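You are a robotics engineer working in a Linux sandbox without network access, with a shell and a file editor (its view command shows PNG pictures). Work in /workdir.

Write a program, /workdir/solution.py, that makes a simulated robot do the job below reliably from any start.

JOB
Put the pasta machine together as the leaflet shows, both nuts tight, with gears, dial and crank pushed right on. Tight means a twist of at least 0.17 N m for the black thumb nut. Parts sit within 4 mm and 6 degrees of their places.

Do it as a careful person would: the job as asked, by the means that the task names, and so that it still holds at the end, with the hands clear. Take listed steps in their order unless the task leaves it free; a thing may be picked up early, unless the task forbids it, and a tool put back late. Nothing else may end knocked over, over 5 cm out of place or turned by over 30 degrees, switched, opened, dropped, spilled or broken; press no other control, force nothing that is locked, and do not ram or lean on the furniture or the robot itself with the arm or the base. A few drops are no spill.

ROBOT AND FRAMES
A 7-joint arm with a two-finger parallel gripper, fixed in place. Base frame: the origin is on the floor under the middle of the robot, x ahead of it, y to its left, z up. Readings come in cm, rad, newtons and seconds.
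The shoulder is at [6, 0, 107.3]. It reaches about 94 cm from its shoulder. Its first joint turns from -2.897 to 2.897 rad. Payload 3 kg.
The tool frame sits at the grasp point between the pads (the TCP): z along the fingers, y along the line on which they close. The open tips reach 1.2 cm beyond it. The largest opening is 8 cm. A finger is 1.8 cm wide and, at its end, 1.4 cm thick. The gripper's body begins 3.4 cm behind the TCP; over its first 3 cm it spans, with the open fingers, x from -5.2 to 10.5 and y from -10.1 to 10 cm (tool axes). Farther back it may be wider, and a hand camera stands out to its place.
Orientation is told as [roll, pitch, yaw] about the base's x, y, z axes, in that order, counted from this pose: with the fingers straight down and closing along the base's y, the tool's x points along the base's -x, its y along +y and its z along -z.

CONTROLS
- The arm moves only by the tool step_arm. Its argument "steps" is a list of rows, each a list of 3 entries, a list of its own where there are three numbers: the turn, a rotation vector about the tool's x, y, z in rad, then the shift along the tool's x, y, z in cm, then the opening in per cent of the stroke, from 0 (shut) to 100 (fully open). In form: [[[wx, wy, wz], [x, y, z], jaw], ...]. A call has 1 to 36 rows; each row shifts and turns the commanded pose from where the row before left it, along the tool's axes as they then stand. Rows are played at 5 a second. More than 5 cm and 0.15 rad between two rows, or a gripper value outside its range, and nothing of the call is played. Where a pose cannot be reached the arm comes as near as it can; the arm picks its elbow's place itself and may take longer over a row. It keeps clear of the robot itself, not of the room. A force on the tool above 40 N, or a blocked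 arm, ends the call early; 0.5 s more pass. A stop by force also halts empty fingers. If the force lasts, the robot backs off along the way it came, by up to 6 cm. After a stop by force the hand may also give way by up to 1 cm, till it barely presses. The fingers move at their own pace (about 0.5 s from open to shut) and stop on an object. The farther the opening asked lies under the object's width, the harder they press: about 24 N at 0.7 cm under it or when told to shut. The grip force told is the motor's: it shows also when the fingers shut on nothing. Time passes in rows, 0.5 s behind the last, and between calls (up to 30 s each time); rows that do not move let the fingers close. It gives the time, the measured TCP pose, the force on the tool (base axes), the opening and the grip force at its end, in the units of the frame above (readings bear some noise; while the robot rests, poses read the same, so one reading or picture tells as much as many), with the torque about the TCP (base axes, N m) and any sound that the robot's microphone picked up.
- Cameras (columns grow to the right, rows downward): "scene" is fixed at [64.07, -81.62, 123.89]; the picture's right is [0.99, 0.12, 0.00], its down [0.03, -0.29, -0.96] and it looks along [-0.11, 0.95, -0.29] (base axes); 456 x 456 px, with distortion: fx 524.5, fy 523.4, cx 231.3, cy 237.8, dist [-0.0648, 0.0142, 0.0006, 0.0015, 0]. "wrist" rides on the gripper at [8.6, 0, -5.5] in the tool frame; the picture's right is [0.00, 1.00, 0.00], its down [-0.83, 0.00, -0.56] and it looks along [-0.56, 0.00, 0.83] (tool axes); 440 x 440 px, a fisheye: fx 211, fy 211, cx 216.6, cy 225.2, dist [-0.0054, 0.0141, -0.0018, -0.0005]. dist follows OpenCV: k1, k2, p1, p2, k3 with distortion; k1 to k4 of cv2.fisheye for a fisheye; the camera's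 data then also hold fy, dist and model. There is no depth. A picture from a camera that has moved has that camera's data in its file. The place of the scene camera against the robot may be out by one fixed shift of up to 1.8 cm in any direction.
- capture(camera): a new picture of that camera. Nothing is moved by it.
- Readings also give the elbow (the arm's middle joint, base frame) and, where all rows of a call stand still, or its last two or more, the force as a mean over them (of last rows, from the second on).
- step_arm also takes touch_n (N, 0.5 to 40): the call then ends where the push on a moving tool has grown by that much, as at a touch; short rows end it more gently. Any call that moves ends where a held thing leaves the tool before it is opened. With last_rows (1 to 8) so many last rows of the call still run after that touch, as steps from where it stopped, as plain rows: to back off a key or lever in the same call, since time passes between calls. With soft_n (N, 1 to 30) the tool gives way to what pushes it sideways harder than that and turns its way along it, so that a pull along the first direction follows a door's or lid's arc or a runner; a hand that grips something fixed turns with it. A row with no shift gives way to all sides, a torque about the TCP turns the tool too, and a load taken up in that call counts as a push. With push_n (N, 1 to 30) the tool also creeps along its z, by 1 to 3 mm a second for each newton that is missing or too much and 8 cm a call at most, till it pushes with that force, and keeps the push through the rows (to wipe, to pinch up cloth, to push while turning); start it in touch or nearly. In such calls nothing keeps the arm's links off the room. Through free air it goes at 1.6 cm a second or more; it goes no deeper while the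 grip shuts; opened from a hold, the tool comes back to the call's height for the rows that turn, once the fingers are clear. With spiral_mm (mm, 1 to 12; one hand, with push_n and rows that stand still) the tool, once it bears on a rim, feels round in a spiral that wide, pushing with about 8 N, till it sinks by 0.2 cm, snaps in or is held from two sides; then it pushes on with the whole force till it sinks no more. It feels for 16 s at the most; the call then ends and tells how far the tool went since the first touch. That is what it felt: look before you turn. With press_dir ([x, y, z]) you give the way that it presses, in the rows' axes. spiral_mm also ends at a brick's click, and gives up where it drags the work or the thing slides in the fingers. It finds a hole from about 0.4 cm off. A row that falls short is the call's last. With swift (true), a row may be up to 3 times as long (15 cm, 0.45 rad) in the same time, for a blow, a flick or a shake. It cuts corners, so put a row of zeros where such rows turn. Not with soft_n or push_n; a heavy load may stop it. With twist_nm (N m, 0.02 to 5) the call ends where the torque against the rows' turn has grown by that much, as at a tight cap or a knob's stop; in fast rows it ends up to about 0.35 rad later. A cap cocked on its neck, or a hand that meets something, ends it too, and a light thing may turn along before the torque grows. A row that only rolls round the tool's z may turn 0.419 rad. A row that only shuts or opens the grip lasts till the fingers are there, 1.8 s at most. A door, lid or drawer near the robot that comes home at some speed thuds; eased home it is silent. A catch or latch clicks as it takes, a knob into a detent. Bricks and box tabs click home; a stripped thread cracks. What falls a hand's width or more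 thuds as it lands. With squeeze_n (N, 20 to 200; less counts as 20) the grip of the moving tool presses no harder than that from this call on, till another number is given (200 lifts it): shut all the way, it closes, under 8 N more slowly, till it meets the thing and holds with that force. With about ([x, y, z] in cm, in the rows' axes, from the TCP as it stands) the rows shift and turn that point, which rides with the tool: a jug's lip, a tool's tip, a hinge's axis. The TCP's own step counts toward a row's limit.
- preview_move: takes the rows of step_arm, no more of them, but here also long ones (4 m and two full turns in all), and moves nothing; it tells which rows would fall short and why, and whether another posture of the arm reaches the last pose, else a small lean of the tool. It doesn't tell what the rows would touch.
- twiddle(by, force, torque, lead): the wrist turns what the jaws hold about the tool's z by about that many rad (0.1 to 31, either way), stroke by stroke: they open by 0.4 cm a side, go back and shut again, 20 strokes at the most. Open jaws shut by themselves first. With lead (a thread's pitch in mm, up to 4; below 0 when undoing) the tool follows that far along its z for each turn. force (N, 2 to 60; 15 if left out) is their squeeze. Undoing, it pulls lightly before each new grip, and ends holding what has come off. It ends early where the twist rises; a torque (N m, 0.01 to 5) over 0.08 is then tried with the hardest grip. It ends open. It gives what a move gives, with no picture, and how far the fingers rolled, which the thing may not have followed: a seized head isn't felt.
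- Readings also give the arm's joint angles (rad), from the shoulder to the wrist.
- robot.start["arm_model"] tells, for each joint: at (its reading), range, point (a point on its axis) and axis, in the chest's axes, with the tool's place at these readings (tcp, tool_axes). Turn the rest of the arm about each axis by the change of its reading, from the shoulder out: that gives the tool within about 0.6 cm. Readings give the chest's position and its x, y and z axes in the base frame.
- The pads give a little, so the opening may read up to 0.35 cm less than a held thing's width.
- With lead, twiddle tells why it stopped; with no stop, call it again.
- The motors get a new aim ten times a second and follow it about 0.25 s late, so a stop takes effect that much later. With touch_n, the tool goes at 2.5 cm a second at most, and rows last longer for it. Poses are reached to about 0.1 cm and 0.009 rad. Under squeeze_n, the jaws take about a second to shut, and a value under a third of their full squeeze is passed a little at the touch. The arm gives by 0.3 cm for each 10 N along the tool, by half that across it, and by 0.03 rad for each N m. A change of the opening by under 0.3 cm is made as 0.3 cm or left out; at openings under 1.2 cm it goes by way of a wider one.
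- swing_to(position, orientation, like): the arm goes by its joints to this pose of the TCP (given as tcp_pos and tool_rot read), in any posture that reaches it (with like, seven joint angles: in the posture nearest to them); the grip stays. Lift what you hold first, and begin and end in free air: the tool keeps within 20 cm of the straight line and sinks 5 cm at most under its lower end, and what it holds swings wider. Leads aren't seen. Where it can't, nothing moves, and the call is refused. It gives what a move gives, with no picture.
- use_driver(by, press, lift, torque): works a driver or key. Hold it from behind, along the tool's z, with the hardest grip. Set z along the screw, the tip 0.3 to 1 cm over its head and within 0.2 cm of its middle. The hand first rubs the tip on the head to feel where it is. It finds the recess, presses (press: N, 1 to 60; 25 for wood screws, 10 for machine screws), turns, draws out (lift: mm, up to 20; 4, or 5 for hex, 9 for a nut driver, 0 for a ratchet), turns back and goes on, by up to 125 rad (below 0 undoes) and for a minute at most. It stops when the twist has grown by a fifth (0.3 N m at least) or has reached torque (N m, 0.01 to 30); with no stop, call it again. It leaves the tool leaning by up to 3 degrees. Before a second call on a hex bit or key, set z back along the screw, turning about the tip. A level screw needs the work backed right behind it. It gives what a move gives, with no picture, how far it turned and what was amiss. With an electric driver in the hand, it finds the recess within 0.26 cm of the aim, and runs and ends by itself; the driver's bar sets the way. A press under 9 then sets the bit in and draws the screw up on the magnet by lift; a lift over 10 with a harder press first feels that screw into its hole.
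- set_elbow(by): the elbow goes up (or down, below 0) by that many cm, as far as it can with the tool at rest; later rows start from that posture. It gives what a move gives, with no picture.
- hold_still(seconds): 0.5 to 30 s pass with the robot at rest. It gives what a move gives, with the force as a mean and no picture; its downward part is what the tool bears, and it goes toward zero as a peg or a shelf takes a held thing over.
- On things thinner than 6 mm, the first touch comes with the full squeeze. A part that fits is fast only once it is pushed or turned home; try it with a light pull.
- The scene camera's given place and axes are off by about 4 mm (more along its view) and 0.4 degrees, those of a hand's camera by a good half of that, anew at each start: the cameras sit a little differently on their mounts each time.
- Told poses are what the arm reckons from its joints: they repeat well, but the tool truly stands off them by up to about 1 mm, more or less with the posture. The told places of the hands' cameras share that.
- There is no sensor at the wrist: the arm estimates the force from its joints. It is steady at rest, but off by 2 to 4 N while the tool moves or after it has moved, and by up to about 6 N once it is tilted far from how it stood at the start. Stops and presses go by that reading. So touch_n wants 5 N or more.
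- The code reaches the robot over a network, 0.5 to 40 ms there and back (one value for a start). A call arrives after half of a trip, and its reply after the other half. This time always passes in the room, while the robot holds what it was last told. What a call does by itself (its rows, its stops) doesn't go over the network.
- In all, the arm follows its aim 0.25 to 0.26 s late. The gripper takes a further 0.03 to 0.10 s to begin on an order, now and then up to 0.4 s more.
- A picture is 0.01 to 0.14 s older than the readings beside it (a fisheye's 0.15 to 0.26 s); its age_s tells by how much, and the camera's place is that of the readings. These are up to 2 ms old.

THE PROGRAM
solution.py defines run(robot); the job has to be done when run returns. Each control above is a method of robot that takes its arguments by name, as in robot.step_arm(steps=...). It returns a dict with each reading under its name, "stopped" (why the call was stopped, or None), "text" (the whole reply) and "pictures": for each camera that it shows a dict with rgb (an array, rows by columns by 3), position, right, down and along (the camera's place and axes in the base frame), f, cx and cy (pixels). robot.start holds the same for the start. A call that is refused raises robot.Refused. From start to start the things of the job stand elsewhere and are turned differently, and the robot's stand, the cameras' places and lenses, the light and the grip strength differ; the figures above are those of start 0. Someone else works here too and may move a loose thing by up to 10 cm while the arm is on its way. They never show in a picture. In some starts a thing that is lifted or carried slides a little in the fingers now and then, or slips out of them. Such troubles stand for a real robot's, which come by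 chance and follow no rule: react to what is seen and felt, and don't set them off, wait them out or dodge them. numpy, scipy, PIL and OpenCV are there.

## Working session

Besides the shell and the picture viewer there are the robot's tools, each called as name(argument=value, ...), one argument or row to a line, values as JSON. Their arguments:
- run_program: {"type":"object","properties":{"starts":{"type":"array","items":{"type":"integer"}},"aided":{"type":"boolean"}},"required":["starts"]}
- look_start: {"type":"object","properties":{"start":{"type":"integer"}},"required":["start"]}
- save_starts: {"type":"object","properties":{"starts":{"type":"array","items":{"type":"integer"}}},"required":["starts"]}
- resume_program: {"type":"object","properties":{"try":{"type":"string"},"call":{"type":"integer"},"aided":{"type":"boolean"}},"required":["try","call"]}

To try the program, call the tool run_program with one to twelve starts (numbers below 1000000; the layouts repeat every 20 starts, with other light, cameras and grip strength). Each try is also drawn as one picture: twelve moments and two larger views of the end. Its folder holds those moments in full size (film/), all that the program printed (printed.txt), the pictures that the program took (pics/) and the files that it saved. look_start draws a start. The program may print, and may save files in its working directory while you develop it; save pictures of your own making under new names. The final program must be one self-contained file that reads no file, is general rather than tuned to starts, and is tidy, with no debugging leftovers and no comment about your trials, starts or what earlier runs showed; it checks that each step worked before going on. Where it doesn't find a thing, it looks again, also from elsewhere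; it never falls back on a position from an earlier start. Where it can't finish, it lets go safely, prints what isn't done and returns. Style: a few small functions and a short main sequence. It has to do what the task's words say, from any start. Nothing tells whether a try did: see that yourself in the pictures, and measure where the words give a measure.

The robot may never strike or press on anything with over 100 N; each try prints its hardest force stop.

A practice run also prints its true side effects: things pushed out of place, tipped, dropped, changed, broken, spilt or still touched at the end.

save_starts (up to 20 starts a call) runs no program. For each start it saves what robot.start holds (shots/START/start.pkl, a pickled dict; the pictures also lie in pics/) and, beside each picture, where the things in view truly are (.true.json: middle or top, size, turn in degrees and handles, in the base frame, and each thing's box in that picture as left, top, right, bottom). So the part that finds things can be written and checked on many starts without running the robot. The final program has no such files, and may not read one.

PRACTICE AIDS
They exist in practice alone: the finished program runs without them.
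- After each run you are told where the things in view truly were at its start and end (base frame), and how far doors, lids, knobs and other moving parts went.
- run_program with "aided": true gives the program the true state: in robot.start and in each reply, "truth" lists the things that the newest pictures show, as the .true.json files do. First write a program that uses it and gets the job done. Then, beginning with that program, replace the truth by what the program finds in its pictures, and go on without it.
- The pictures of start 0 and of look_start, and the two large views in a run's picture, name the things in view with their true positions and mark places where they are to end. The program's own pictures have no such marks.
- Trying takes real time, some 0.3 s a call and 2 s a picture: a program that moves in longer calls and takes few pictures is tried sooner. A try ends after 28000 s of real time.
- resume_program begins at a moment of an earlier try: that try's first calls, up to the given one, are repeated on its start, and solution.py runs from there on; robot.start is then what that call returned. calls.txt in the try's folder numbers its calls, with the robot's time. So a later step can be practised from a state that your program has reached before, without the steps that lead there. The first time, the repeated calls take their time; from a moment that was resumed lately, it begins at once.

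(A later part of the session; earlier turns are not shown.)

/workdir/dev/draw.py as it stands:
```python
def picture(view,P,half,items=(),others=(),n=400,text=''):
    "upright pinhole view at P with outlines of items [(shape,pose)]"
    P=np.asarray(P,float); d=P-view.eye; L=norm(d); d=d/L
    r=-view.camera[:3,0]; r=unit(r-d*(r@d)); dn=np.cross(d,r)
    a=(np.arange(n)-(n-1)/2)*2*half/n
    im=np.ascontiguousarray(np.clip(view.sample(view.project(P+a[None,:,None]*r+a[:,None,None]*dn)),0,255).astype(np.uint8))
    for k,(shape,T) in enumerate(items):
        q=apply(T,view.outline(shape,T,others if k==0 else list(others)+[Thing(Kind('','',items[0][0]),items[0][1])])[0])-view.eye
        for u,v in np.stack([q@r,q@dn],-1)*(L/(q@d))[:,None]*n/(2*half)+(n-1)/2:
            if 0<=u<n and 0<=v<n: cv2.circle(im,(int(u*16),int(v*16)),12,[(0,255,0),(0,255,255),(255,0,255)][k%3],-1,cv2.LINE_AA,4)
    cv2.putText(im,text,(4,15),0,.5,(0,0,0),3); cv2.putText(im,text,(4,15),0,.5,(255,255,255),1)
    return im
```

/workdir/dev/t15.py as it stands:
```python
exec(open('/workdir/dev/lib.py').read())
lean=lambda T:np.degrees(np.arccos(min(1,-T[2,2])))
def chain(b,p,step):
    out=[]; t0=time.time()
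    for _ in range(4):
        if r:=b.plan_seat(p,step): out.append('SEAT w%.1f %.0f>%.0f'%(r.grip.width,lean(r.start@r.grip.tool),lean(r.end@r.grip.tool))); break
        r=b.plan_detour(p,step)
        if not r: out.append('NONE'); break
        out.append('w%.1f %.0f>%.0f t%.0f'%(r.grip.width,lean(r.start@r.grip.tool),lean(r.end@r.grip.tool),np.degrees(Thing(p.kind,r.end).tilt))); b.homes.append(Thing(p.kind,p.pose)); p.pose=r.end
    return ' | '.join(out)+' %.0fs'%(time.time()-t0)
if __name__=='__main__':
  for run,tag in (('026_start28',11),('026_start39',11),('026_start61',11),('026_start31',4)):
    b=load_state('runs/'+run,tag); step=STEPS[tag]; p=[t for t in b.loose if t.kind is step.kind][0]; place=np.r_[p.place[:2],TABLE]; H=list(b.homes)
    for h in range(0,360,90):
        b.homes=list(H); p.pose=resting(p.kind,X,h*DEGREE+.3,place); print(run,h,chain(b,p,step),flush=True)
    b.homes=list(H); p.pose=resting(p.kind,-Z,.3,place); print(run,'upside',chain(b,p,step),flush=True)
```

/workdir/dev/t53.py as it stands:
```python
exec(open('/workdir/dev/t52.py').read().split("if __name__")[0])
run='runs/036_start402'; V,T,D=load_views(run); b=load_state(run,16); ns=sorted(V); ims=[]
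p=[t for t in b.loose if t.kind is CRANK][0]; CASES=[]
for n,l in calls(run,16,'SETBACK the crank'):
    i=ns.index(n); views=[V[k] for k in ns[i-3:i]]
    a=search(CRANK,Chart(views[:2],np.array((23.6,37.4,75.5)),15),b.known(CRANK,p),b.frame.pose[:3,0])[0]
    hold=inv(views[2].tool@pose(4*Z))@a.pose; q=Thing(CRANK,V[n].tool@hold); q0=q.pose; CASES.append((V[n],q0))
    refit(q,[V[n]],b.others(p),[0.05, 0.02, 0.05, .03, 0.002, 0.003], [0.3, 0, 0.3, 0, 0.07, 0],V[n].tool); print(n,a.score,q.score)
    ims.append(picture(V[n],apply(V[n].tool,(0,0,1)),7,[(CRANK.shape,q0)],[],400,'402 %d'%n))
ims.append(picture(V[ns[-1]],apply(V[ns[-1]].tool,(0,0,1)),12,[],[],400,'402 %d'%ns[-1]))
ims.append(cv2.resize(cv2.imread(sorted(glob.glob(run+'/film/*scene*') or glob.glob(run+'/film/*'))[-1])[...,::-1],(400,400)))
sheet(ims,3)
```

```bash
cd /workdir; cat src/i_work.py src/z_main.py; cat dev/build.sh dev/resume.sh dev/x2.py dev/hooks.py
```

```text
# ---------------------------------------------------------------- the work

ATTEMPTS = 8


class Fitter(Bench):
    """Takes the parts and mounts them."""

    held = None     # the part in the fingers
    grip = None
    hold = None     # its pose in the tool frame

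    def plan_seat(self, part, step, obstacles=None):
        spins = spun(X) if part.kind is CRANK else part.kind.twins
        ends = [self.frame.pose @ pose(step.seat + drop) @ spin for drop in step.drops for spin in spins]
        fees = np.repeat(norm(step.drops, axis=1), len(spins))
        return plan(part, ends, fees, self.frame.pose[:3, :3] @ step.way, obstacles or self.obstacles(part))

    def berths(self, part):
        """Free poses in which a part may be put down, and a fee for each: the more upright, the less.

        The hand can't turn a part by a full quarter on the table, so it may let go of it a little aslant.
        """
        def free(place, things, gap):
            return all(overlap(Thing(kind, pose(lift * Z) @ place), thing) < -gap for thing in things for lift in (0, 1.5, 3))

        kind, obstacles = part.kind, self.obstacles(part)
        options = [(home.pose @ twin, 0.0) for home in self.homes for twin in kind.twins if home.kind is kind
                   and home.tilt < 0.3 and norm(home.place - part.place) > 2 and free(home.pose, self.others(part), -0.1)]
        slants = (0, -0.262, 0.262) if part.tilt > 0.5 else (0,)
        for spot, up, heading in product(self.spots * (kind is not WIPER), kind.ups, np.arange(8) * np.pi / 4):
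            level = Thing(kind, resting(kind, up, heading, spot))
            if level.tilt < part.tilt + 0.5 and free(level.pose, obstacles, 0.4):
                options += [(resting(kind, apply(turn(Y * slant), up), heading, spot), 0.5 + 2 * level.tilt + abs(slant))
                            for slant in slants]
        return map(np.array, zip(*options or [(part.pose, np.inf)]))

    def plan_detour(self, part, step):
        """A plan to put a part down more upright, or where it can next be set more upright or be mounted."""
        (ends, fees), obstacles, tried = self.berths(part), self.obstacles(part), []
        while len(tried) < 24 and (detour := plan(part, ends, fees, 3 * Z, obstacles)):
            moved = Thing(part.kind, detour.end)
            if (moved.tilt < part.tilt - 0.5 or self.plan_seat(moved, step, obstacles)
                    or plan(moved, ends, np.where(fees < 2 * moved.tilt, 0, np.inf), 3 * Z, obstacles)):
                return detour
            fees[(ends == detour.end).all((1, 2))] = np.inf
            tried.append(detour)
        return tried[len(self.homes) % len(tried)] if tried else None

    def take(self, part, plan, views):
        """Grips a part as planned and lifts it."""
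        arm, grip, others = self.arm, plan.grip, self.others(part)
        arm.opening = min(8, grip.width + 0.6 + min(1.4, 2 * max(0, plan.room - 0.3)))
        arm.travel(plan.start @ grip.tool @ pose(-4 * Z))
        view = arm.look()
        part.pose, _ = fit(part.shape, plan.start, [*views, view], others, [0.15] * 3 + [0.02] * 3, 0.3)
        faded = tint(part, [view], others) < 0.5 * tint(part, views, others)
        if faded and fit(part.shape, part.pose, [view], others, [0.01] * 6, 0.2)[1] < 0.45:
            raise Setback(f"the {part.kind.name} has moved")
        self.grip = grip
        arm.feel(part.pose @ grip.tool @ pose(-1.2 * Z))
        if arm.reply["stopped"] or arm.feel(part.pose @ grip.tool, stride=0.7) > 1.2:
            raise Setback("something is in the way")
        if arm.reply["stopped"]:
            arm.shift(0.1 * Z)
        arm.jaws(0)
        if not max(0.12, grip.width - 0.45) < arm.width < grip.width + 0.25:
            raise Setback(f"the {part.kind.name} is not in the fingers")
        arm.least = max(0.06, grip.width - 0.8)
        miss = inv(arm.tool) @ part.pose @ grip.tool
        self.held, self.hold = part, turn(rotvec(miss) * Y, miss[:3, 3] * (X + Z)) @ inv(grip.tool)
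        if part.bottom < BOARD + 1.5 and norm(part.place - self.frame.place) > 17:
            self.homes.append(Thing(part.kind, part.pose))
        self.misses.clear()
        arm.shift(3 * Z)

    def carry(self, place):
        groups = [group for group in ([self.frame, *self.mounted], self.leaflet) if group]
        hulls = [Solid(np.vstack([apply(thing.pose, thing.shape.corners) for thing in group]), spacing=9) for group in groups]
        self.arm.travel(place @ inv(self.hold), apply(self.hold, self.held.shape.skin), hulls)

    def measure_hold(self):
        """Measures how the part sits in the fingers, between which it may have slid or swung. Returns the view."""
        part, view, tool = self.held, self.arm.look(), self.arm.tool
        spread = [0.05, 0.02, 0.05, 0.03 if part.kind is CRANK else 0.003, 0.002, 0.003]
        for swing in (0, 0.25, -0.25, 0.5, -0.5):
            part.pose = tool @ pose(0.6 * Z) @ turn(Y * swing) @ pose(-0.6 * Z) @ self.hold
            refit(part, [view], self.others(part), spread, [0.3, 0, 0.3, 0, 0.07, 0], tool)
            if part.score > (0.5 if swing else 0.33):
                self.hold = inv(tool) @ part.pose
                return view
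        part.pose, part.score = tool @ self.hold, 0
        return view

    def track(self, views):
        """Takes one more picture, and measures the held part and the frame, which the part may come to hide."""
        views.append(self.measure_hold())
        if self.held.score < 0.33 and len(views) == 1:
            raise Setback(f"the {self.held.kind.name} does not sit in the fingers as it should")
        with suppress(*[Setback] * (len(views) > 1)):
            self.refit_frame(views[-2:], self.held)

    def holding_at(self, spot):
        """The tool pose that brings the held part to a pose in the frame."""
        return self.frame.pose @ spot @ inv(self.hold)

    def lacking(self, end, out):
        return ((inv(self.frame.pose) @ self.arm.tool @ self.hold)[:3, 3] - end[:3, 3]) @ out

    def insert(self, end, step):
        """Carries the held part to the frame and slides it in. The cover hides the frame, so it is first held aside."""
        arm, out, end = self.arm, unit(step.way), inv(self.frame.pose) @ end
        short = (end[:3, 3] - step.seat) @ out
        entry = pose(step.way - short * out) @ end
        goal = pose((0 if short > 0.3 else -0.4) * out) @ end
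        lookout = pose(LEAD * out - 8 * Y * (step.kind is COVER)) @ entry
        self.carry(self.frame.pose @ lookout)
        for number in range(3):
            views = []
            for _ in range(2):
                self.track(views)
                arm.reach(self.holding_at(entry))
            aside = pose(X * np.sign(step.seat[0]) * (step.kind is LOWER) * (0.1 + 0.06 * number))
            arm.ease(self.holding_at(aside @ goal), [self.holding_at(aside @ pose(-2.5 * out) @ entry)] * (step.kind is LOWER))
            if self.lacking(end, out) > step.slack:
                arm.grope(self.frame.pose[:3, :3] @ -out)
            if self.lacking(end, out) < step.slack:
                return
            arm.shift(self.frame.pose[:3, :3] @ out * (norm(step.way) + 1 - short - self.lacking(end, out)))
            arm.reach(self.holding_at(lookout))
        raise Setback(f"the {step.kind.name} does not go in")

    def let_go(self):
        self.held.pose, self.held, self.arm.least = self.arm.tool @ self.hold, None, 0
        self.arm.jaws(min(8, self.grip.width + 0.7))
        self.arm.feel(self.arm.aim @ pose(-4 * Z))

    def put_down(self, end):
        self.carry(pose(3 * Z) @ end)
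        self.measure_hold()
        self.arm.reach(pose(1.5 * Z) @ end @ inv(self.hold))
        self.arm.ease(pose(-0.4 * Z) @ end @ inv(self.hold))
        self.let_go()

    def stand_up(self, wiper, views):
        """Sets a flat wiper on its edge, if it can: lets it tip off the side of a stand, and squeezes it against that."""
        arm, obstacles = self.arm, self.obstacles(wiper)
        rails = [stand.pose @ spin for stand in self.stands if stand.kind.name == "wiper stand" for spin in HALF_TURN]
        options = [(rail, rail @ pose((x, 0.95, 0.25)) @ spin @ DOWN) for rail, x, spin in product(rails, (0, -3, 3), HALF_TURN)]
        for rail, tool in sorted(options, key=lambda option: effort(option[1]) + 0.1 * norm(option[1] - option[0])):
            ends = [rail @ pose((0, 1.15, -0.05)) @ spin @ turn(X * np.pi / 2) for spin in HALF_TURN]
            free = effort(tool) < np.inf and room(tool, 3.3, 3 * Z, obstacles, TABLE) > TIGHT
            if detour := free and plan(wiper, ends, 0, 3 * Z, obstacles):
                self.take(wiper, detour, views)
                self.put_down(detour.end)
                arm.opening = 3.9
                arm.travel(tool)
                for opening in (3.5, 3.1, 2.7, 2.3, 1.8, 2.6):
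                    arm.opening = opening
                    arm.follow([pose(rail[:3, 1] * (opening - 3.9) / 2) @ tool] * 2)
                arm.shift(3 * Z)
                return True
        return False

    def set_aside(self, part, step, views):
        """Puts a part down so that it can be gripped better, if it can."""
        if part.kind is WIPER and part.tilt > 0.5:
            return self.stand_up(part, views)
        if detour := self.plan_detour(part, step):
            self.take(part, detour, views)
            self.put_down(detour.end)
        return bool(detour)

    def push(self, part, point, direction, travel, gap=0):
        """Pushes a part along with the finger tips till they are at a point. Returns whether there was room for that."""
        arm, obstacles = self.arm, [thing for thing in self.obstacles(part) if not gap or thing.kind is not part.kind]
        if not (choice := plan_push(point, direction, travel, gap, obstacles)):
            return False
        tool, rest = choice
        start = pose(-(travel + 1.2) * direction) @ tool
        arm.opening = gap
        arm.travel(start @ pose(-3 * Z))
        arm.reach(start)
        arm.ease(pose(((0.4 if gap else 0.05) - rest) * direction) @ tool)
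        if gap and (tool - arm.tool)[:3, 3] @ direction > 0.5 + rest:
            arm.grope(direction)
        part.pose = pose(direction * min(travel, travel + (arm.tool - tool)[:3, 3] @ direction)) @ part.pose
        arm.shift(-1.5 * direction)
        return True

    def push_home(self, part, step):
        point, direction = apply(self.frame.pose, np.add(step.seat, step.shove[0])), self.frame.pose[:3, :3] @ step.shove[1]
        if not self.push(part, point, direction, -self.offset(part, step) @ step.shove[1], step.gap):
            raise Setback(f"there is no room to push the {part.kind.name}")

    def nudge(self, part):
        """Slides a part that can't be gripped toward more room and an easier reach, if it can."""
        def comfort(place):
            return min(25, norm(place - self.frame.place)) - max(12, abs(norm((place - SHOULDER)[:2]) - 55))

        def free(shift):
            path = [Thing(part.kind, pose(share * shift + 0.2 * Z) @ part.pose) for share in (0.25, 0.5, 0.75, 1)]
            return all(overlap(moved, thing) < 0.15 for moved, thing in product(path, self.obstacles(part)))

        corners = apply(part.pose, part.shape.corners)
        shifts = [shift for far in (8, 4.5) for shift in rod(Z, [0], far) if comfort(part.place + shift) >= comfort(part.place)]
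        for shift in sorted(shifts, key=lambda shift: -comfort(part.place + shift)):
            depths = corners @ unit(shift)
            back = corners[depths < depths.min() + 0.4].mean(0) * (1, 1, 0) + Z * (part.bottom + 0.55)
            if free(shift) and self.push(part, back + shift, unit(shift), norm(shift)):
                return True
        return False

    def tighten(self, nut):
        """Screws a nut down its stud till it is felt to be tight, and gives it a last, firmer twist."""
        arm = self.arm
        start = cartesian(np.r_[polar(pose(np.r_[nut.place[:2], self.level + 12.4]) @ DOWN)[:3], 0.8, 0, 0, 0])
        arm.opening = 3.6
        arm.travel(start)
        for _ in range(8):
            if arm.screw(12.5, 0.2):
                arm.screw(2, 0.3)
                nut.pose = pose(np.r_[nut.place[:2], self.level + 11.3])
                return arm.shift(3 * Z)
            if arm.width < 2.5:
                nut.score = 0
                break
            arm.follow([cartesian(np.r_[polar(start)[:3], polar(arm.tool)[3], 0, 0, 0])])
        raise Setback("the thumb nut does not get tight")

    def settle(self, part, step):
        """Checks whether a part is seated, and screws or pushes it on where that is the way.

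        A nut is always screwed on, and the crank, which swings when it is let go, is always pushed.
        A nut whose wheel sinks right down to the cover is upside down.
        """
        pending = part.kind in (NUT, CRANK)
        for _ in range(4):
            self.inspect(part, step)
            off = self.offset(part, step)
            short, across = (-off @ step.shove[1], norm(np.cross(off, step.shove[1]))) if step.shove else (0, norm(off))
            if part.kind is NUT and short < -0.25 and part.tilt < 0.5:
                part.pose = part.pose @ turn(X * np.pi, 0.64 * Z)
            seen = part.score > (0.25 if part.kind is GEAR else 0.35)
            if not seen or across > (0.7 if step.shove else 0.35) or (part.tilt > 0.5 and not step.gap):
                return False
            if -0.45 < short < 0.27 and across < 0.5 and not pending:
                return True
            if part.kind is NUT:
                self.tighten(part)
            else:
                self.push_home(part, step)
            pending = False

    def choose(self, step):
        """The loose part for a step: the one that is at its seat already, or else the nearest that can be taken."""
        if len(self.misses) % 3 == 2 or not any(part.kind is step.kind for part in self.loose):
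            self.seek(step.kind)
        parts = [part for part in self.loose if part.kind is step.kind]
        if not parts:
            raise Setback(f"the {step.kind.name} is not in sight")
        distances = {part: norm(self.offset(part, step)) for part in parts}
        return min(parts, key=lambda part: (distances[part] > 8, self.doubt(part), not self.plan_seat(part, step), distances[part]))

    def fetch(self, part, step):
        """Takes up the part for a step, first setting it down elsewhere as often as needed. Returns where it is to go."""
        for _ in range(4):
            on_frame = norm(self.offset(part, step)) < 4.5 and part.score > 0.45
            views = self.inspect(part, step) if on_frame else self.locate(part)
            self.misses.append((part.kind, part.place))
            if direct := self.plan_seat(part, step):
                self.take(part, direct, views)
                return direct.end
            if not (self.set_aside(part, step, views) or self.doubt(part) > 1 and self.nudge(part)):
                break
        raise Setback(f"the {part.kind.name} can't be gripped as it lies")

    def install(self, step):
        """Carries out a step. A part that was lost over its seat is first looked for there."""
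        part = self.choose(step)
        if not part.score and not step.shove and norm(self.offset(part, step)[:2]) < 8:
            part.pose = self.frame.pose @ pose(step.seat)
        elif not part.score:
            self.locate(part)
        if norm(self.offset(part, step)) > 4.5 or not self.settle(part, step):
            self.insert(self.fetch(part, step), step)
            self.let_go()
            if not self.settle(part, step):
                raise Setback(f"the {part.kind.name} is not seated")
        part.pose = pose(apply(self.frame.pose, step.seat), part.pose[:3, :3])
        self.loose.remove(part)
        self.mounted.append(part)

    def review(self, step):
        """Checks a mounted part again, and mounts it anew if it has come off."""
        for part in [part for part in self.mounted if part.kind is step.kind and norm(self.offset(part, step)) < 1]:
            self.mounted.remove(part)
            self.loose.append(part)
        self.install(step)

    def park(self, part):
        """Puts the held part down at the best free place."""
        part.pose = self.arm.tool @ self.hold
        grip, (ends, fees) = Grip(inv(self.hold), self.grip.width, 0), self.berths(part)
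        ends, fees = np.vstack([ends @ twin for twin in part.kind.twins]), np.tile(fees, len(part.kind.twins))
        place = roomiest(grip, ends, effort(ends @ grip.tool) + fees, 3 * Z, self.obstacles(part), TABLE)
        self.put_down(place[1] if place[0] < np.inf else pose(self.spots[0] - np.r_[part.place[:2], part.bottom]) @ part.pose)

    def free_hand(self):
        """Puts down what is in the fingers, if need be on whatever lies below, or notes where it was lost."""
        arm = self.arm
        if self.held and arm.least:
            with suppress(Setback):
                self.park(self.held)
        if self.held and arm.least:
            arm.feel(pose(-20 * Z) @ arm.aim)
            self.let_go()
        if part := self.held:
            part.pose, part.score, self.held = arm.tool @ self.hold, 0, None
        arm.jaws(min(8, arm.width + 0.7))
        arm.feel(arm.aim @ pose(-4 * Z))

    def attempt(self, action):
        """Tries an action, clearing up after each setback. Returns whether it worked."""
        for number in range(ATTEMPTS):
            try:
                if number:
                    self.free_hand()
                if number and self.tours:
                    self.check_frame()
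                action()
                return True
            except (Setback, self.arm.robot.Refused) as setback:
                print(f"Setback: {setback}")
                if self.grip:
                    self.grip.cost += 0.1
        return False

    def withdraw(self):
        """Ends with empty fingers, well clear of the machine."""
        for _ in range(3):
            with suppress(Setback, self.arm.robot.Refused):
                self.free_hand()
                break
        self.arm.shift(8 * Z)


def run(robot):
    fitter = Fitter(robot)
    tasks = [("finding the frame", fitter.find_frame), ("finding the parts", fitter.survey)]
    tasks += [(f"mounting the {step.kind.name}", partial(fitter.install, step)) for step in STEPS]
    tasks += [(f"checking the {step.kind.name}", partial(fitter.review, step)) for step in STEPS[-5:]]
    while tasks and fitter.attempt(tasks[0][1]):
        tasks.pop(0)
    fitter.withdraw()
    print("Not done: " + ", ".join(name for name, _ in tasks) if tasks else "The pasta machine is put together.")
#!/bin/bash
# usage: build.sh [extra files...]
cd /workdir; cat src/[a-y]_*.py "$@" > solution.py; python3 -m py_compile solution.py
cd /tmp; python3 /workdir/dev/undef.py
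#!/bin/bash
# usage: resume.sh rundir tag extra... : builds with a restored state
cd /workdir; python3 - "$1" "$2" <<'P' > dev/_state.py
import pickle,sys,base64
S=pickle.load(open(sys.argv[1]+'/states.pkl','rb'))[int(sys.argv[2])]
print("import base64\nRESUME=(%s,pickle.loads(base64.b64decode(%r)))"%(sys.argv[2],base64.b64encode(pickle.dumps(S))))
print('call',S['call'],file=sys.stderr)
P
shift 2; dev/build.sh dev/draw.py dev/hooks.py dev/_state.py "$@"
wrap(Arm,'screw',lambda s,r,a,t:log(' TWIST %s%s'%(t,'+' if r else '-'),s.width,[x for x in s.reply['text'].split('\n') if x.split(':')[0] in ('fingers rolled','stopped')]))
def run(robot):
    b=Fitter(Spy(robot)); first=0
    try:
        if 'RESUME' in globals(): first=RESUME[0]; restore(b,RESUME[1])
        else: assert b.attempt(b.find_frame) and b.attempt(b.survey)
        for i,step in list(enumerate(STEPS+STEPS[-5:]))[first:]:
            checkpoint(b,i); log('STEP',i,step.kind.name,'real %.0f cpu %.0f'%(time.time()-T0,time.process_time()))
            assert b.attempt(partial(b.install if i<17 else b.review,step))
        b.withdraw(); log('DONE'); print('DONE')
    except Exception: log(traceback.format_exc()[-600:]); print(traceback.format_exc()[-100:])
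    dump(b)
T0=time.time()
import pickle,time,traceback
np.set_printoptions(suppress=True,precision=2,linewidth=200)
LOG=open('log.txt','w'); NCALL=[0]; VIEWS=[]; PICS=[]
def log(*a): print(*a,file=LOG,flush=True)
class Spy:
    def __init__(s,r): s.r=r; s.start=r.start; s.Refused=r.Refused; s.truth=r.start.get('truth')
    def __getattr__(s,n):
        def call(**k):
            d=getattr(s.r,n)(**k); NCALL[0]+=1
            if d.get('truth'): s.truth=d['truth']
            if n=='capture': VIEWS.append((NCALL[0],{a:b for a,b in d['pictures']['wrist'].items()},s.width,d.get('truth')))
            elif n=='step_arm':
                s.width=d['width']; snd=[x for x in d['text'].split('\n') if 'sound' in x.lower() or 'heard' in x.lower()]
                log('   %d t%.0f'%(NCALL[0],d['clock']),len(k['steps']),k.get('touch_n','spiral' if 'spiral_mm' in k else ''),np.array(d['tcp_pos']),'F',np.array(d['contact_force']),'w',d['width'],d['grasp_force'],(d['stopped'] or '')[:70],*snd,'q',np.array(d['joint angles']),*[x[:260] for x in d['text'].split('\n') if 'short' in x])
            elif n=='hold_still': s.width=d['width']
            else: s.width=d.get('width',s.width); log('   %d t%.0f'%(NCALL[0],d['clock']),n,np.array(d['tcp_pos']),np.array(k.get('position',0)),d['stopped'],'q',np.array(d['joint angles']))
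            return d
        return call
    width=8
def wrap(cls,name,after):
    f=getattr(cls,name)
    def g(self,*a,**k):
        r=f(self,*a,**k); after(self,r,*a,**k); return r
    setattr(cls,name,g)
def ang(M): return np.degrees(rotvec(M)).round(1)
def snap(view,P,half,items,others,text): PICS.append(picture(view,P,half,items,others,320,'%d %s'%(NCALL[0],text)))
LAST=[None]
wrap(Arm,'look',lambda s,r:LAST.__setitem__(0,r))
def _track(s,r,views):
    part=s.held
    L=inv(s.frame.pose)@part.pose
    log(' track',part.kind.name,L[:3,3],tilt(part,L),'hold',s.hold[:3,3],'frame',s.frame.place,'sc %.2f %.2f'%(part.score,s.frame.score))
    snap(LAST[0],part.place,part.shape.radius*.8+2.5,[(part.shape,part.pose),(FRAME.shape,s.frame.pose)],s.mounted,'track')
wrap(Fitter,'track',_track)
def _loc(s,r,part):
    log(' locate',part.kind.name,part.place,'sc %.2f'%part.score,'tilt',np.degrees(np.arccos(part.pose[2,2].clip(-1,1))).round())
    snap(r[-1],part.place,part.shape.radius+1.5,[(part.shape,part.pose)],[],'locate')
wrap(Bench,'locate',_loc)
def _plan(s,r,part,step,o=None):
    if o: return
    if r is None: return log(' plan NONE',part.kind.name)
    a,L=r.start@r.grip.tool,inv(s.frame.pose)@r.end@r.grip.tool
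    log(' plan',part.kind.name,'w',r.grip.width,'tcp in part',r.grip.tool[:3,3],'picktilt %.0f room %.2f'%(np.degrees(np.arccos(min(1,-a[2,2]))),r.room),'lean',np.degrees(np.arcsin(-L[:2,2])).round(),'cam',L[:2,0].round(),'end',(inv(s.frame.pose)@r.end)[:3,3])
wrap(Fitter,'plan_seat',_plan)
wrap(Bench,'survey',lambda s,r:log(' survey',[(t.kind.name[:5],round(float(t.score),2)) for t in s.loose],len(s.leaflet)))
wrap(Bench,'find_frame',lambda s,r:log(' frame',s.frame.place,ang(s.frame.pose),'D',(inv(MOUNT)@s.arm.mount)[:3,3]))
def dump(bench):
    for i in range(0,len(PICS),20):
        ims=PICS[i:i+20]; ims+=[ims[0]*0]*(-len(ims)%5)
        cv2.imwrite('sheet%d.jpg'%(i//20),np.vstack([np.hstack(ims[j:j+5]) for j in range(0,len(ims),5)])[...,::-1])
    pickle.dump(dict(views=VIEWS,mount=bench.arm.mount,frame=bench.frame and bench.frame.pose),open('views.pkl','wb'))
ALLK={k.name:k for k in [FRAME,*LAID_OUT,*STREWN]}
def checkpoint(b,tag):
    b.arm.read(b.arm.robot.hold_still(seconds=0.5))
    enc=lambda t:(t.kind.name,t.pose,None if t.kind.name in ALLK else t.shape.pieces)
    STATES[tag]=dict(call=NCALL[0],frame=b.frame.pose,mounted=[enc(t) for t in b.mounted],loose=[enc(t) for t in b.loose],fixed=[enc(t) for t in b.stands+b.leaflet],mount=b.arm.mount,bias=b.arm.bias,opening=b.arm.opening,level=b.level,homes=[enc(t) for t in b.homes],spots=b.spots,surveys=b.tours)
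    pickle.dump(STATES,open('states.pkl','wb')); log('CHECKPOINT',tag,NCALL[0])
STATES={}
def restore(b,S):
    dec=lambda e:Thing(ALLK[e[0]] if e[2] is None else Kind(e[0],'',Solid(*e[2],spacing=.5)),e[1])
    b.frame=Thing(FRAME,S['frame']); b.mounted,b.loose,fx=([dec(e) for e in S[k]] for k in ('mounted','loose','fixed')); b.stands=[t for t in fx if t.kind.name.endswith('stand')]; b.leaflet=[t for t in fx if not t.kind.name.endswith('stand')]
    b.arm.mount,b.arm.bias,b.arm.opening=S['mount'],S['bias'],S['opening']; b.arm.read(b.arm.robot.start); NCALL[0]=S['call']; b.level=S.get('level',74.5); b.homes=[dec(e) for e in S.get('homes',[])]; b.spots=S.get('spots',[]); b.tours=S.get('surveys',1)
def truth(b,name):
    T=b.arm.robot.truth or []; f=[t for t in T if t['name']=='pasta machine frame']
    if not f: return ''
    F=turn(Z*f[0]['yaw']*DEGREE,f[0]['centre'])@pose((0,0,-6.1))
    if F[:3,0]@b.frame.pose[:3,0]<0: F=F@turn(Z*np.pi)
    return 'TRUE frame %s %s | '%(f[0]['centre'][:2],f[0]['yaw'])+'; '.join('%s y%.0f t%s'%(apply(inv(F),t['centre']).round(2),t['yaw']-f[0]['yaw'],t['tilt']) for t in T if (name if name=='pasta roller' else name.split()[-1]) in t['name'] and norm(apply(inv(F),t['centre']))<19)

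def tilt(part,L): return min((ang(L@t) for t in part.kind.twins),key=norm)
def _insp(s,r,part,step):
    log(' INSPECT',part.kind.name,'off',s.offset(part,step),tilt(part,inv(s.frame.pose)@part.pose),'sc %.2f %.2f'%(part.score,s.frame.score),s.frame.place,truth(s,part.kind.name))
    snap(LAST[0],part.place,part.shape.radius*.8+2.5,[(part.shape,part.pose)],s.others(part),'inspect')
wrap(Bench,'inspect',_insp)
wrap(Fitter,'lacking',lambda s,r,*a:log(' lacking %.2f'%r))
MISS=[]
def _read(s,r,reply,aim=None):
    if aim is not None and not r: MISS.append(np.r_[s.tool[:3,3]-aim[:3,3],ang(s.tool@inv(aim))])
wrap(Arm,'read',_read)

_init=Setback.__init__
def _sb(self,*a):
    _init(self,*a); log(' SETBACK',*a)
    if LAST[0] is not None: PICS.append(cv2.putText(cv2.resize(LAST[0].rgb.astype(np.uint8),(320,320)),'%d SETBACK'%NCALL[0],(4,15),0,.5,(255,255,0),1))
Setback.__init__=_sb
wrap(Fitter,'put_down',lambda s,r,end:log(' put_down',end[:3,3],'up',end[2,:3]))
ATTEMPTS=6

wrap(Bench,'seek',lambda s,r,kind:log(' seek',[(t.place,round(float(t.score),2)) for t in s.loose if t.kind is kind]))
def _det(s,r,part,step):
    if r is None: return log(' detour NONE')
    lean=lambda T:np.degrees(np.arccos(min(1,-T[2,2])))
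    log(' detour w',r.grip.width,'tilt %.0f->%.0f lean %.0f->%.0f'%(np.degrees(part.tilt),np.degrees(Thing(part.kind,r.end).tilt),lean(r.start@r.grip.tool),lean(r.end@r.grip.tool)),r.end[:3,3])
wrap(Fitter,'plan_detour',_det)
wrap(Fitter,'nudge',lambda s,r,part:log(' nudge',r,part.place))
```

```bash
cd /workdir; grep -h "SETBACK" runs/034*/log.txt runs/035*/log.txt runs/036*/log.txt | sort | uniq -c | sort -rn; cat dev/t56.py; cat dev/story.sh; dev/story.sh 036_start402 16 | cut -c1-170 | head -70
```

```text
     58  SETBACK the part has slipped out of the fingers
      9  SETBACK something is in the way
      6  SETBACK the wiper has moved
      6  SETBACK the lower bearing can't be gripped as it lies
      5  SETBACK the cover does not go in
      5  SETBACK the arm can't get there
      4  SETBACK the wiper is not in the fingers
      4  SETBACK the wiper can't be set on its edge
      4  SETBACK the wiper can't be gripped as it lies
      4  SETBACK the thumb nut does not get tight
      4  SETBACK the hopper can't be gripped as it lies
      4  SETBACK the flour catcher is not in sight
      4  SETBACK the crank does not sit in the fingers as it should
      3  SETBACK the upper bearing has moved
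      3  SETBACK the roller is not seated
      2  SETBACK the roller can't be gripped as it lies
      2  SETBACK the lower bearing does not go in
      2  SETBACK the gear is not in the fingers
      2  SETBACK the crank has moved
      1  SETBACK the wiper is not seated
      1  SETBACK the wiper is not in sight
      1  SETBACK the wiper does not go in
      1  SETBACK the thumb nut is not where it was
      1  SETBACK the thumb nut is not seated
      1  SETBACK the lower bearing is not seated
      1  SETBACK the flour catcher is not where it was
      1  SETBACK the flour catcher is not in the fingers
      1  SETBACK the flour catcher has moved
      1  SETBACK the dial is not in the fingers
      1  SETBACK the dial does not go in
      1  SETBACK the crank can't be gripped as it lies
exec(open('/workdir/dev/t53.py').read().split("    refit(q,")[0]+'''
    class A: tool=V[n].tool; look=staticmethod(lambda:V[n])
    b.arm=A; b.held=p; b.hold=hold; b.measure_hold(); print(n,p.score,np.degrees(rotvec(b.hold@inv(hold))))
    ims.append(picture(V[n],apply(V[n].tool,(0,0,1)),7,[(CRANK.shape,p.pose)],[],400,'402 %d'%n))
''')
exec(open('/workdir/dev/t15.py').read().split("if __name__")[0].split('\n',1)[1])
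run='runs/036_start407'; V,T,D=load_views(run); ns=sorted(V)
for n,l in calls(run,12,'locate')[2::3]:
    b=load_state(run,12); p=[t for t in b.loose if t.kind is HOPPER][0]; i=ns.index(n); views=[V[k] for k in ns[i-1:i+1]]
    a=search(HOPPER,Chart(views,nums(l),15),b.known(HOPPER,p),b.frame.pose[:3,0])[0]; p.pose=levelled(a); ims.append(picture(views[0],a.place,9,[(HOPPER.shape,p.pose)],[],400,'407 %d'%n)); print(n,a.score,chain(b,p,STEPS[12]))
sheet(ims[:6],3)
#!/bin/bash
# story.sh run [from step] [to step]: events without moves
awk "/^STEP ${2:-0} /,/^STEP $((${3:-${2:-99}}+1)) /" runs/$1/log.txt | grep -v '^   [0-9]' | grep -v 'CHECKPOINT\|^ track\|^ lacking\|^ plan [a-z]' | sed 's/TRUE frame.*|/T/; s/; the commanded.*//; s/  */ /g; s/\[ /[/g; s/ real.*//; s/array//g' | uniq | cut -c1-170
STEP 16 crank
 locate crank [8.78 58.32 76.82] sc 0.82 tilt 0.0
 DROPPED crank at [-15.96 3.51 7.5 ]
 SETBACK the part has slipped out of the fingers
 locate crank [24.03 37.36 76.52] sc 0.84 tilt 17.0
 locate crank [23.99 37.35 76.57] sc 0.84 tilt 17.0
 SETBACK the crank does not sit in the fingers as it should
 put_down [24.01 37.36 76.52] up [-0. -0.27 0.96]
 locate crank [23.5 37.44 75.3 ] sc 0.84 tilt 0.0
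 SETBACK the crank does not sit in the fingers as it should
 put_down [23.5 37.42 75.3 ] up [0. -0. 1.]
 locate crank [23.4 37.47 75.4 ] sc 0.84 tilt 0.0
 SETBACK the crank does not sit in the fingers as it should
 put_down [23.5 37.42 75.3 ] up [0. -0. 1.]
 locate crank [23.48 37.45 75.27] sc 0.83 tilt 0.0
 SETBACK the crank does not sit in the fingers as it should
 SETBACK something is in the way
 FAILED 
 SETBACK something is in the way
DONE [16]
```

```bash
cd /workdir; cat dev/lib.py; cat dev/ed.py; nproc; awk 'length>120' src/*.py | wc -l
```

```text
import glob,pickle,time,sys
for _f in sorted(glob.glob('/workdir/src/[a-y]_*.py')): exec(compile(open(_f).read(),_f,'exec'))
np.set_printoptions(suppress=True,precision=3,linewidth=170)
def sheet(ims,cols,out='/workdir/v/a.png'):
    ims=list(ims)
    while len(ims)%cols: ims.append(ims[0]*0)
    cv2.imwrite(out,np.vstack([np.hstack(ims[j:j+cols]) for j in range(0,len(ims),cols)])[...,::-1])
exec(open('/workdir/dev/draw.py').read())
KINDS={'pasta machine frame':FRAME,'flour catcher':CATCHER,'roller wiper':WIPER,'pasta roller':ROLLER,'roller cover':COVER,'feed hopper':HOPPER,'brass gear':GEAR,'thickness dial':DIAL,'pasta crank':CRANK,'lower bearing':LOWER,'upper bearing':UPPER}
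def truth_things(T):
    out=[]
    for t in T:
        k=KINDS.get(t['name'])
        if k is None: continue
        yaw=t['yaw']+{ROLLER:90,GEAR:180,DIAL:180,CRANK:90}.get(k,0)
        P=turn(Z*yaw*DEGREE,t['centre'])@pose({FRAME:(0,0,-6.1),CATCHER:(0,.3,-1.3),CRANK:(0,-2.4,0)}.get(k,(0,0,0)))
        th=Thing(k,P); th.tilt=t['tilt']; out.append(th)
    return out
def why(p,ends,way,obs,F,steepest=1.15):
    import collections
    floor=min(BOARD,apply(p.pose,p.shape.corners)[:,2].min())
    for label,places,w,fl in (('take',p.pose@np.array(p.kind.twins),3*Z,floor),('leave',np.array(ends),way,TABLE)):
        rows=[]
        for gi,g in enumerate(grips(p.kind)):
            for P in places:
                T=P@g.tool; lean=np.degrees(np.arccos(np.clip(-T[2,2],-1,1)))
                if lean<62: rows.append((lean+g.cost*30,gi,T,g))
        rows.sort(key=lambda r:r[0]); out=[]
        for c,gi,T,g in rows[:why.n]:
            e=effort(T); L=inv(F)@T; worst=min([(room(T,g.width,w,[o],fl-9),o.kind.name[:5]) for o in obs]+[(room(T,g.width,w,[],fl),'floor')])
            out.append('g%d l%s c%s e%.1f %.2f %s'%(gi,np.degrees(np.arcsin(-L[:2,2])).round().astype(int),L[:2,0].round().astype(int),e,*worst))
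        print('   ',label,'; '.join(out))
why.n=8
def load_views(run):
    D=pickle.load(open(run+'/views.pkl','rb'))
    return {n:View(p,w,D['mount']) for n,p,w,t in D['views']},{n:t for n,p,w,t in D['views']},D
ALLK={k.name:k for k in [FRAME,*LAID_OUT,*STREWN]}
def load_state(run,tag):
    S=pickle.load(open(run+'/states.pkl','rb'))[tag]
    dec=lambda e:Thing(ALLK[e[0]] if e[2] is None else Kind(e[0],'',Solid(*e[2],spacing=.5)),e[1])
    b=Fitter.__new__(Fitter); b.homes=[dec(e) for e in S.get("homes",[])]; b.spots=S.get("spots",[]); b.level=S.get("level"); b.surveys=1; b.frame=Thing(FRAME,S['frame']); b.mounted,b.loose,b.fixed=([dec(e) for e in S[k]] for k in ('mounted','loose','fixed'))
    b.stands=[t for t in b.fixed if t.kind.name.endswith('stand')]; b.leaflet=[t for t in b.fixed if not t.kind.name.endswith('stand')]; b.misses=[]
    return b
from scipy.spatial import cKDTree
def dimfit(build,params,groups,free=None,iters=8,spread=(.3,.3,.3,.01,.01,.03),prior=.15,reach0=3):
    "groups: [views,pose,others]; refines params (dict) and poses"
    names=list(free or params); P=dict(params); spread=np.array(spread)
    starts=[g[1].copy() for g in groups]
    for it in range(iters):
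        S=build(**P); tree=cKDTree(np.hstack([S.edges[0],abs(S.edges[1])*3,(S.edges[2]+S.edges[3])*.3])); D=[]
        for n in names:
            S2=build(**{**P,n:P[n]+.004}); t2=cKDTree(np.hstack([S2.edges[0],abs(S2.edges[1])*3,(S2.edges[2]+S2.edges[3])*.3]))
            d=S2.edges[0][t2.query(tree.data)[1]]-S.edges[0]; d-=S.edges[1]*dot(d,S.edges[1])[:,None]; d[norm(d,axis=1)>.012]=0; D.append(d/.004)
        D=np.array(D); pt=cKDTree(S.edges[0]); N=len(names)+6*len(groups); H=np.zeros((N,N)); g=np.zeros(N); k=len(names); W=[]
        for gi,(views,T,others) in enumerate(groups):
            idx=np.r_[0:k,k+6*gi:k+6*gi+6]
            for v,o in outlines(views,S,T,others):
                pts=apply(T,o[0]); off,sl,w=v.edges(pts,o[1]@T[:3,:3].T,max(1.5,reach0*(1-it/(iters-2)))); sl_l=sl@T[:3,:3]
                J=np.hstack([(D[:,pt.query(o[0])[1]]*sl_l).sum(-1).T,sl_l,np.cross(o[0],sl_l)])
                H[np.ix_(idx,idx)]+=J.T*w@J/3; g[idx]+=J.T*w@off/3; W.append(w.mean())
            M=inv(starts[gi])@T; H[idx[k:],idx[k:]]+=spread**-2; g[idx[k:]]-=np.r_[M[:3,3],rotvec(M)]/spread**2
        H[range(k),range(k)]+=prior**-2; g[:k]-=np.array([P[n]-params[n] for n in names])/prior**2
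        x=np.linalg.solve(H,g)
        for n,d in zip(names,x): P[n]+=d
        for gi,G in enumerate(groups): s=x[k+6*gi:k+6*gi+6]; G[1]=G[1]@turn(s[3:],s[:3])
    sd=np.sqrt(np.diag(inv(H)))
    print(' '.join('%s=%.3f(%.3f)'%(n,P[n],s) for n,s in zip(names,sd)),'w %.3f'%np.mean(W)); return P
def allstates(run): return pickle.load(open(run+'/states.pkl','rb'))
def topview(b,run=None,out=None,half=55,extra=()):
    "chart of the first survey with known things drawn"
    V,T,D=load_views(run); S=allstates(run); n0=S[min(S)]['call']; views=[V[n] for n in sorted(V) if n<n0][-10:]
    ch=Chart(views,b.frame.place,half,TABLE-1.2); im=np.ascontiguousarray(sum(w[...,None]*v.sample(p) for v,p,w in zip(ch.views,ch.pixels,ch.weights)).clip(0,255).astype(np.uint8))
    px=lambda P:((np.asarray(P)[...,:2]-ch.grid[0,0,:2])/CELL).astype(np.int32)
    for t in b.others()+b.fixed+list(extra):
        for pc in t.shape.pieces: cv2.polylines(im,[cv2.convexHull(px(apply(t.pose,pc)))],True,(0,255,0) if t not in b.fixed else (255,0,255),1)
    for i,s in enumerate(b.spots): cv2.putText(im,str(i),tuple(map(int,px(s)+(-4,-4))),0,.4,(0,0,255),1,bottomLeftOrigin=True)
    return im[::-1]
import json
def load_pics(run):
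    "views from a run's saved pictures (nominal mount)"
    out={}
    for f in sorted(glob.glob(run+'/pics/*_wrist.json')):
        p=json.load(open(f)); p['rgb']=cv2.imread(f[:-4]+'png')[...,::-1]; out[int(f.split('/')[-1].split('_')[0])]=p
    return out
def sub(f,a,b,n=1):
    f='/workdir/src/'+f if '/' not in f else f
    s=open(f).read(); assert a in s,(f,a); open(f,'w').write(s.replace(a,b,n))
def between(f,a,b,new):
    f='/workdir/src/'+f if '/' not in f else f
    s=open(f).read(); i=s.index(a); j=s.index(b,i) if b else len(s); open(f,'w').write(s[:i]+new+s[j:])
2
34
```

```bash
cd /workdir; cat dev/t53.py; cat dev/t52.py | head -20; awk '/^STEP 16/,0' runs/036_start402/log.txt | grep -v '^   [0-9]' | grep -i 'plan\|track\|locate' | cut -c1-200
```

```text
exec(open('/workdir/dev/t52.py').read().split("if __name__")[0])
run='runs/036_start402'; V,T,D=load_views(run); b=load_state(run,16); ns=sorted(V); ims=[]
p=[t for t in b.loose if t.kind is CRANK][0]; CASES=[]
for n,l in calls(run,16,'SETBACK the crank'):
    i=ns.index(n); views=[V[k] for k in ns[i-3:i]]
    a=search(CRANK,Chart(views[:2],np.array((23.6,37.4,75.5)),15),b.known(CRANK,p),b.frame.pose[:3,0])[0]
    hold=inv(views[2].tool@pose(4*Z))@a.pose; q=Thing(CRANK,V[n].tool@hold); q0=q.pose; CASES.append((V[n],q0))
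    refit(q,[V[n]],b.others(p),[0.05, 0.02, 0.05, .03, 0.002, 0.003], [0.3, 0, 0.3, 0, 0.07, 0],V[n].tool); print(n,a.score,q.score)
    ims.append(picture(V[n],apply(V[n].tool,(0,0,1)),7,[(CRANK.shape,q0)],[],400,'402 %d'%n))
ims.append(picture(V[ns[-1]],apply(V[ns[-1]].tool,(0,0,1)),12,[],[],400,'402 %d'%ns[-1]))
ims.append(cv2.resize(cv2.imread(sorted(glob.glob(run+'/film/*scene*') or glob.glob(run+'/film/*'))[-1])[...,::-1],(400,400)))
sheet(ims,3)
exec(open('/workdir/dev/lib.py').read())
import re
def calls(run,tag,word):
    txt=open(run+'/log.txt').read().split('\nSTEP %d '%tag)[1].split('\nSTEP ')[0]; n=0; out=[]
    for l in txt.split('\n'):
        if m:=re.match(r'   (\d+) t',l): n=int(m.group(1))
        elif l.startswith(' '+word): out.append((n+1,l))
    return out
def nums(l,k=0): return np.array(re.findall(r'\[([^]]*)\]',l)[k].split(),float)
if __name__=='__main__':
    ims=[]
    run='runs/036_start412'; V,T,D=load_views(run); b=load_state(run,9)
    for n,l in calls(run,9,'track')[1:4]: ims.append(picture(V[n],b.frame.place+10*Z,12,[],[],400,'412 %d'%n))
    run='runs/036_start402'; V,T,D=load_views(run); b=load_state(run,16)
    for n,l in calls(run,16,'locate')[3:4]: ims.append(picture(V[n],nums(l),9,[],[],400,'402 %d'%n))
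    for n,l in calls(run,16,'SETBACK the crank')[:2]: ims.append(picture(V[n],apply(V[n].tool,(0,0,1)),7,[],[],400,'402 %d'%n))
    sheet(ims,3)
 plan crank w 1.57 tcp in part [-1.38  4.8   0.29] picktilt 15 room 0.55 lean [-15.   0.] cam [1. 0.] end [-12.5   -1.35   7.42]
 locate crank [ 8.78 58.32 76.82] sc 0.82 tilt 0.0
 plan crank w 1.57 tcp in part [-1.38  4.8   0.29] picktilt 15 room 0.52 lean [-15.   0.] cam [1. 0.] end [-12.5   -1.35   7.42]
 track crank [-17.66  -1.39   7.39] [-0.4  0.2 -0.1] hold [1.27 4.82 0.52] frame [36.86 33.   74.45] sc 0.79 0.94
 track crank [-15.4   -1.4    7.34] [ 0.3 -0.   0.1] hold [1.28 4.82 0.52] frame [36.85 33.01 74.45] sc 0.85 0.89
 plan crank w 1.57 tcp in part [-1.3   4.88  0.29] picktilt 15 room 1.00 lean [0. 0.] cam [-1. -0.] end [-12.5   -1.35   7.42]
 locate crank [24.03 37.36 76.52] sc 0.84 tilt 17.0
 locate crank [23.99 37.35 76.57] sc 0.84 tilt 17.0
 plan crank w 1.57 tcp in part [-1.51  4.6   0.75] picktilt 15 room 0.11 lean [-15.   0.] cam [-1. -0.] end [-12.5   -1.35   7.42]
 plan crank w 1.57 tcp in part [-1.51  4.6   0.75] picktilt 15 room 0.24 lean [-15.   0.] cam [-1. -0.] end [-12.5   -1.35   7.42]
 locate crank [23.5  37.44 75.3 ] sc 0.84 tilt 0.0
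 plan crank w 1.57 tcp in part [-1.51  4.8   0.77] picktilt 15 room 0.28 lean [-15.  -0.] cam [-1. -0.] end [-12.5   -1.35   7.42]
 plan crank w 1.57 tcp in part [-1.51  4.8   0.77] picktilt 15 room 0.26 lean [-15.   0.] cam [-1.  0.] end [-12.5   -1.35   7.42]
 locate crank [23.4  37.47 75.4 ] sc 0.84 tilt 0.0
 plan crank w 1.57 tcp in part [-1.51  4.8   0.77] picktilt 15 room 0.28 lean [-15.   0.] cam [-1.  0.] end [-12.5   -1.35   7.42]
 plan crank w 1.57 tcp in part [-1.51  4.8   0.77] picktilt 15 room 0.24 lean [-15.  -0.] cam [-1. -0.] end [-12.5   -1.35   7.42]
 locate crank [23.48 37.45 75.27] sc 0.83 tilt 0.0
 plan crank w 1.57 tcp in part [-1.46  4.8   0.58] picktilt 15 room 0.09 lean [-15.  -0.] cam [-1. -0.] end [-12.5   -1.35   7.42]
```

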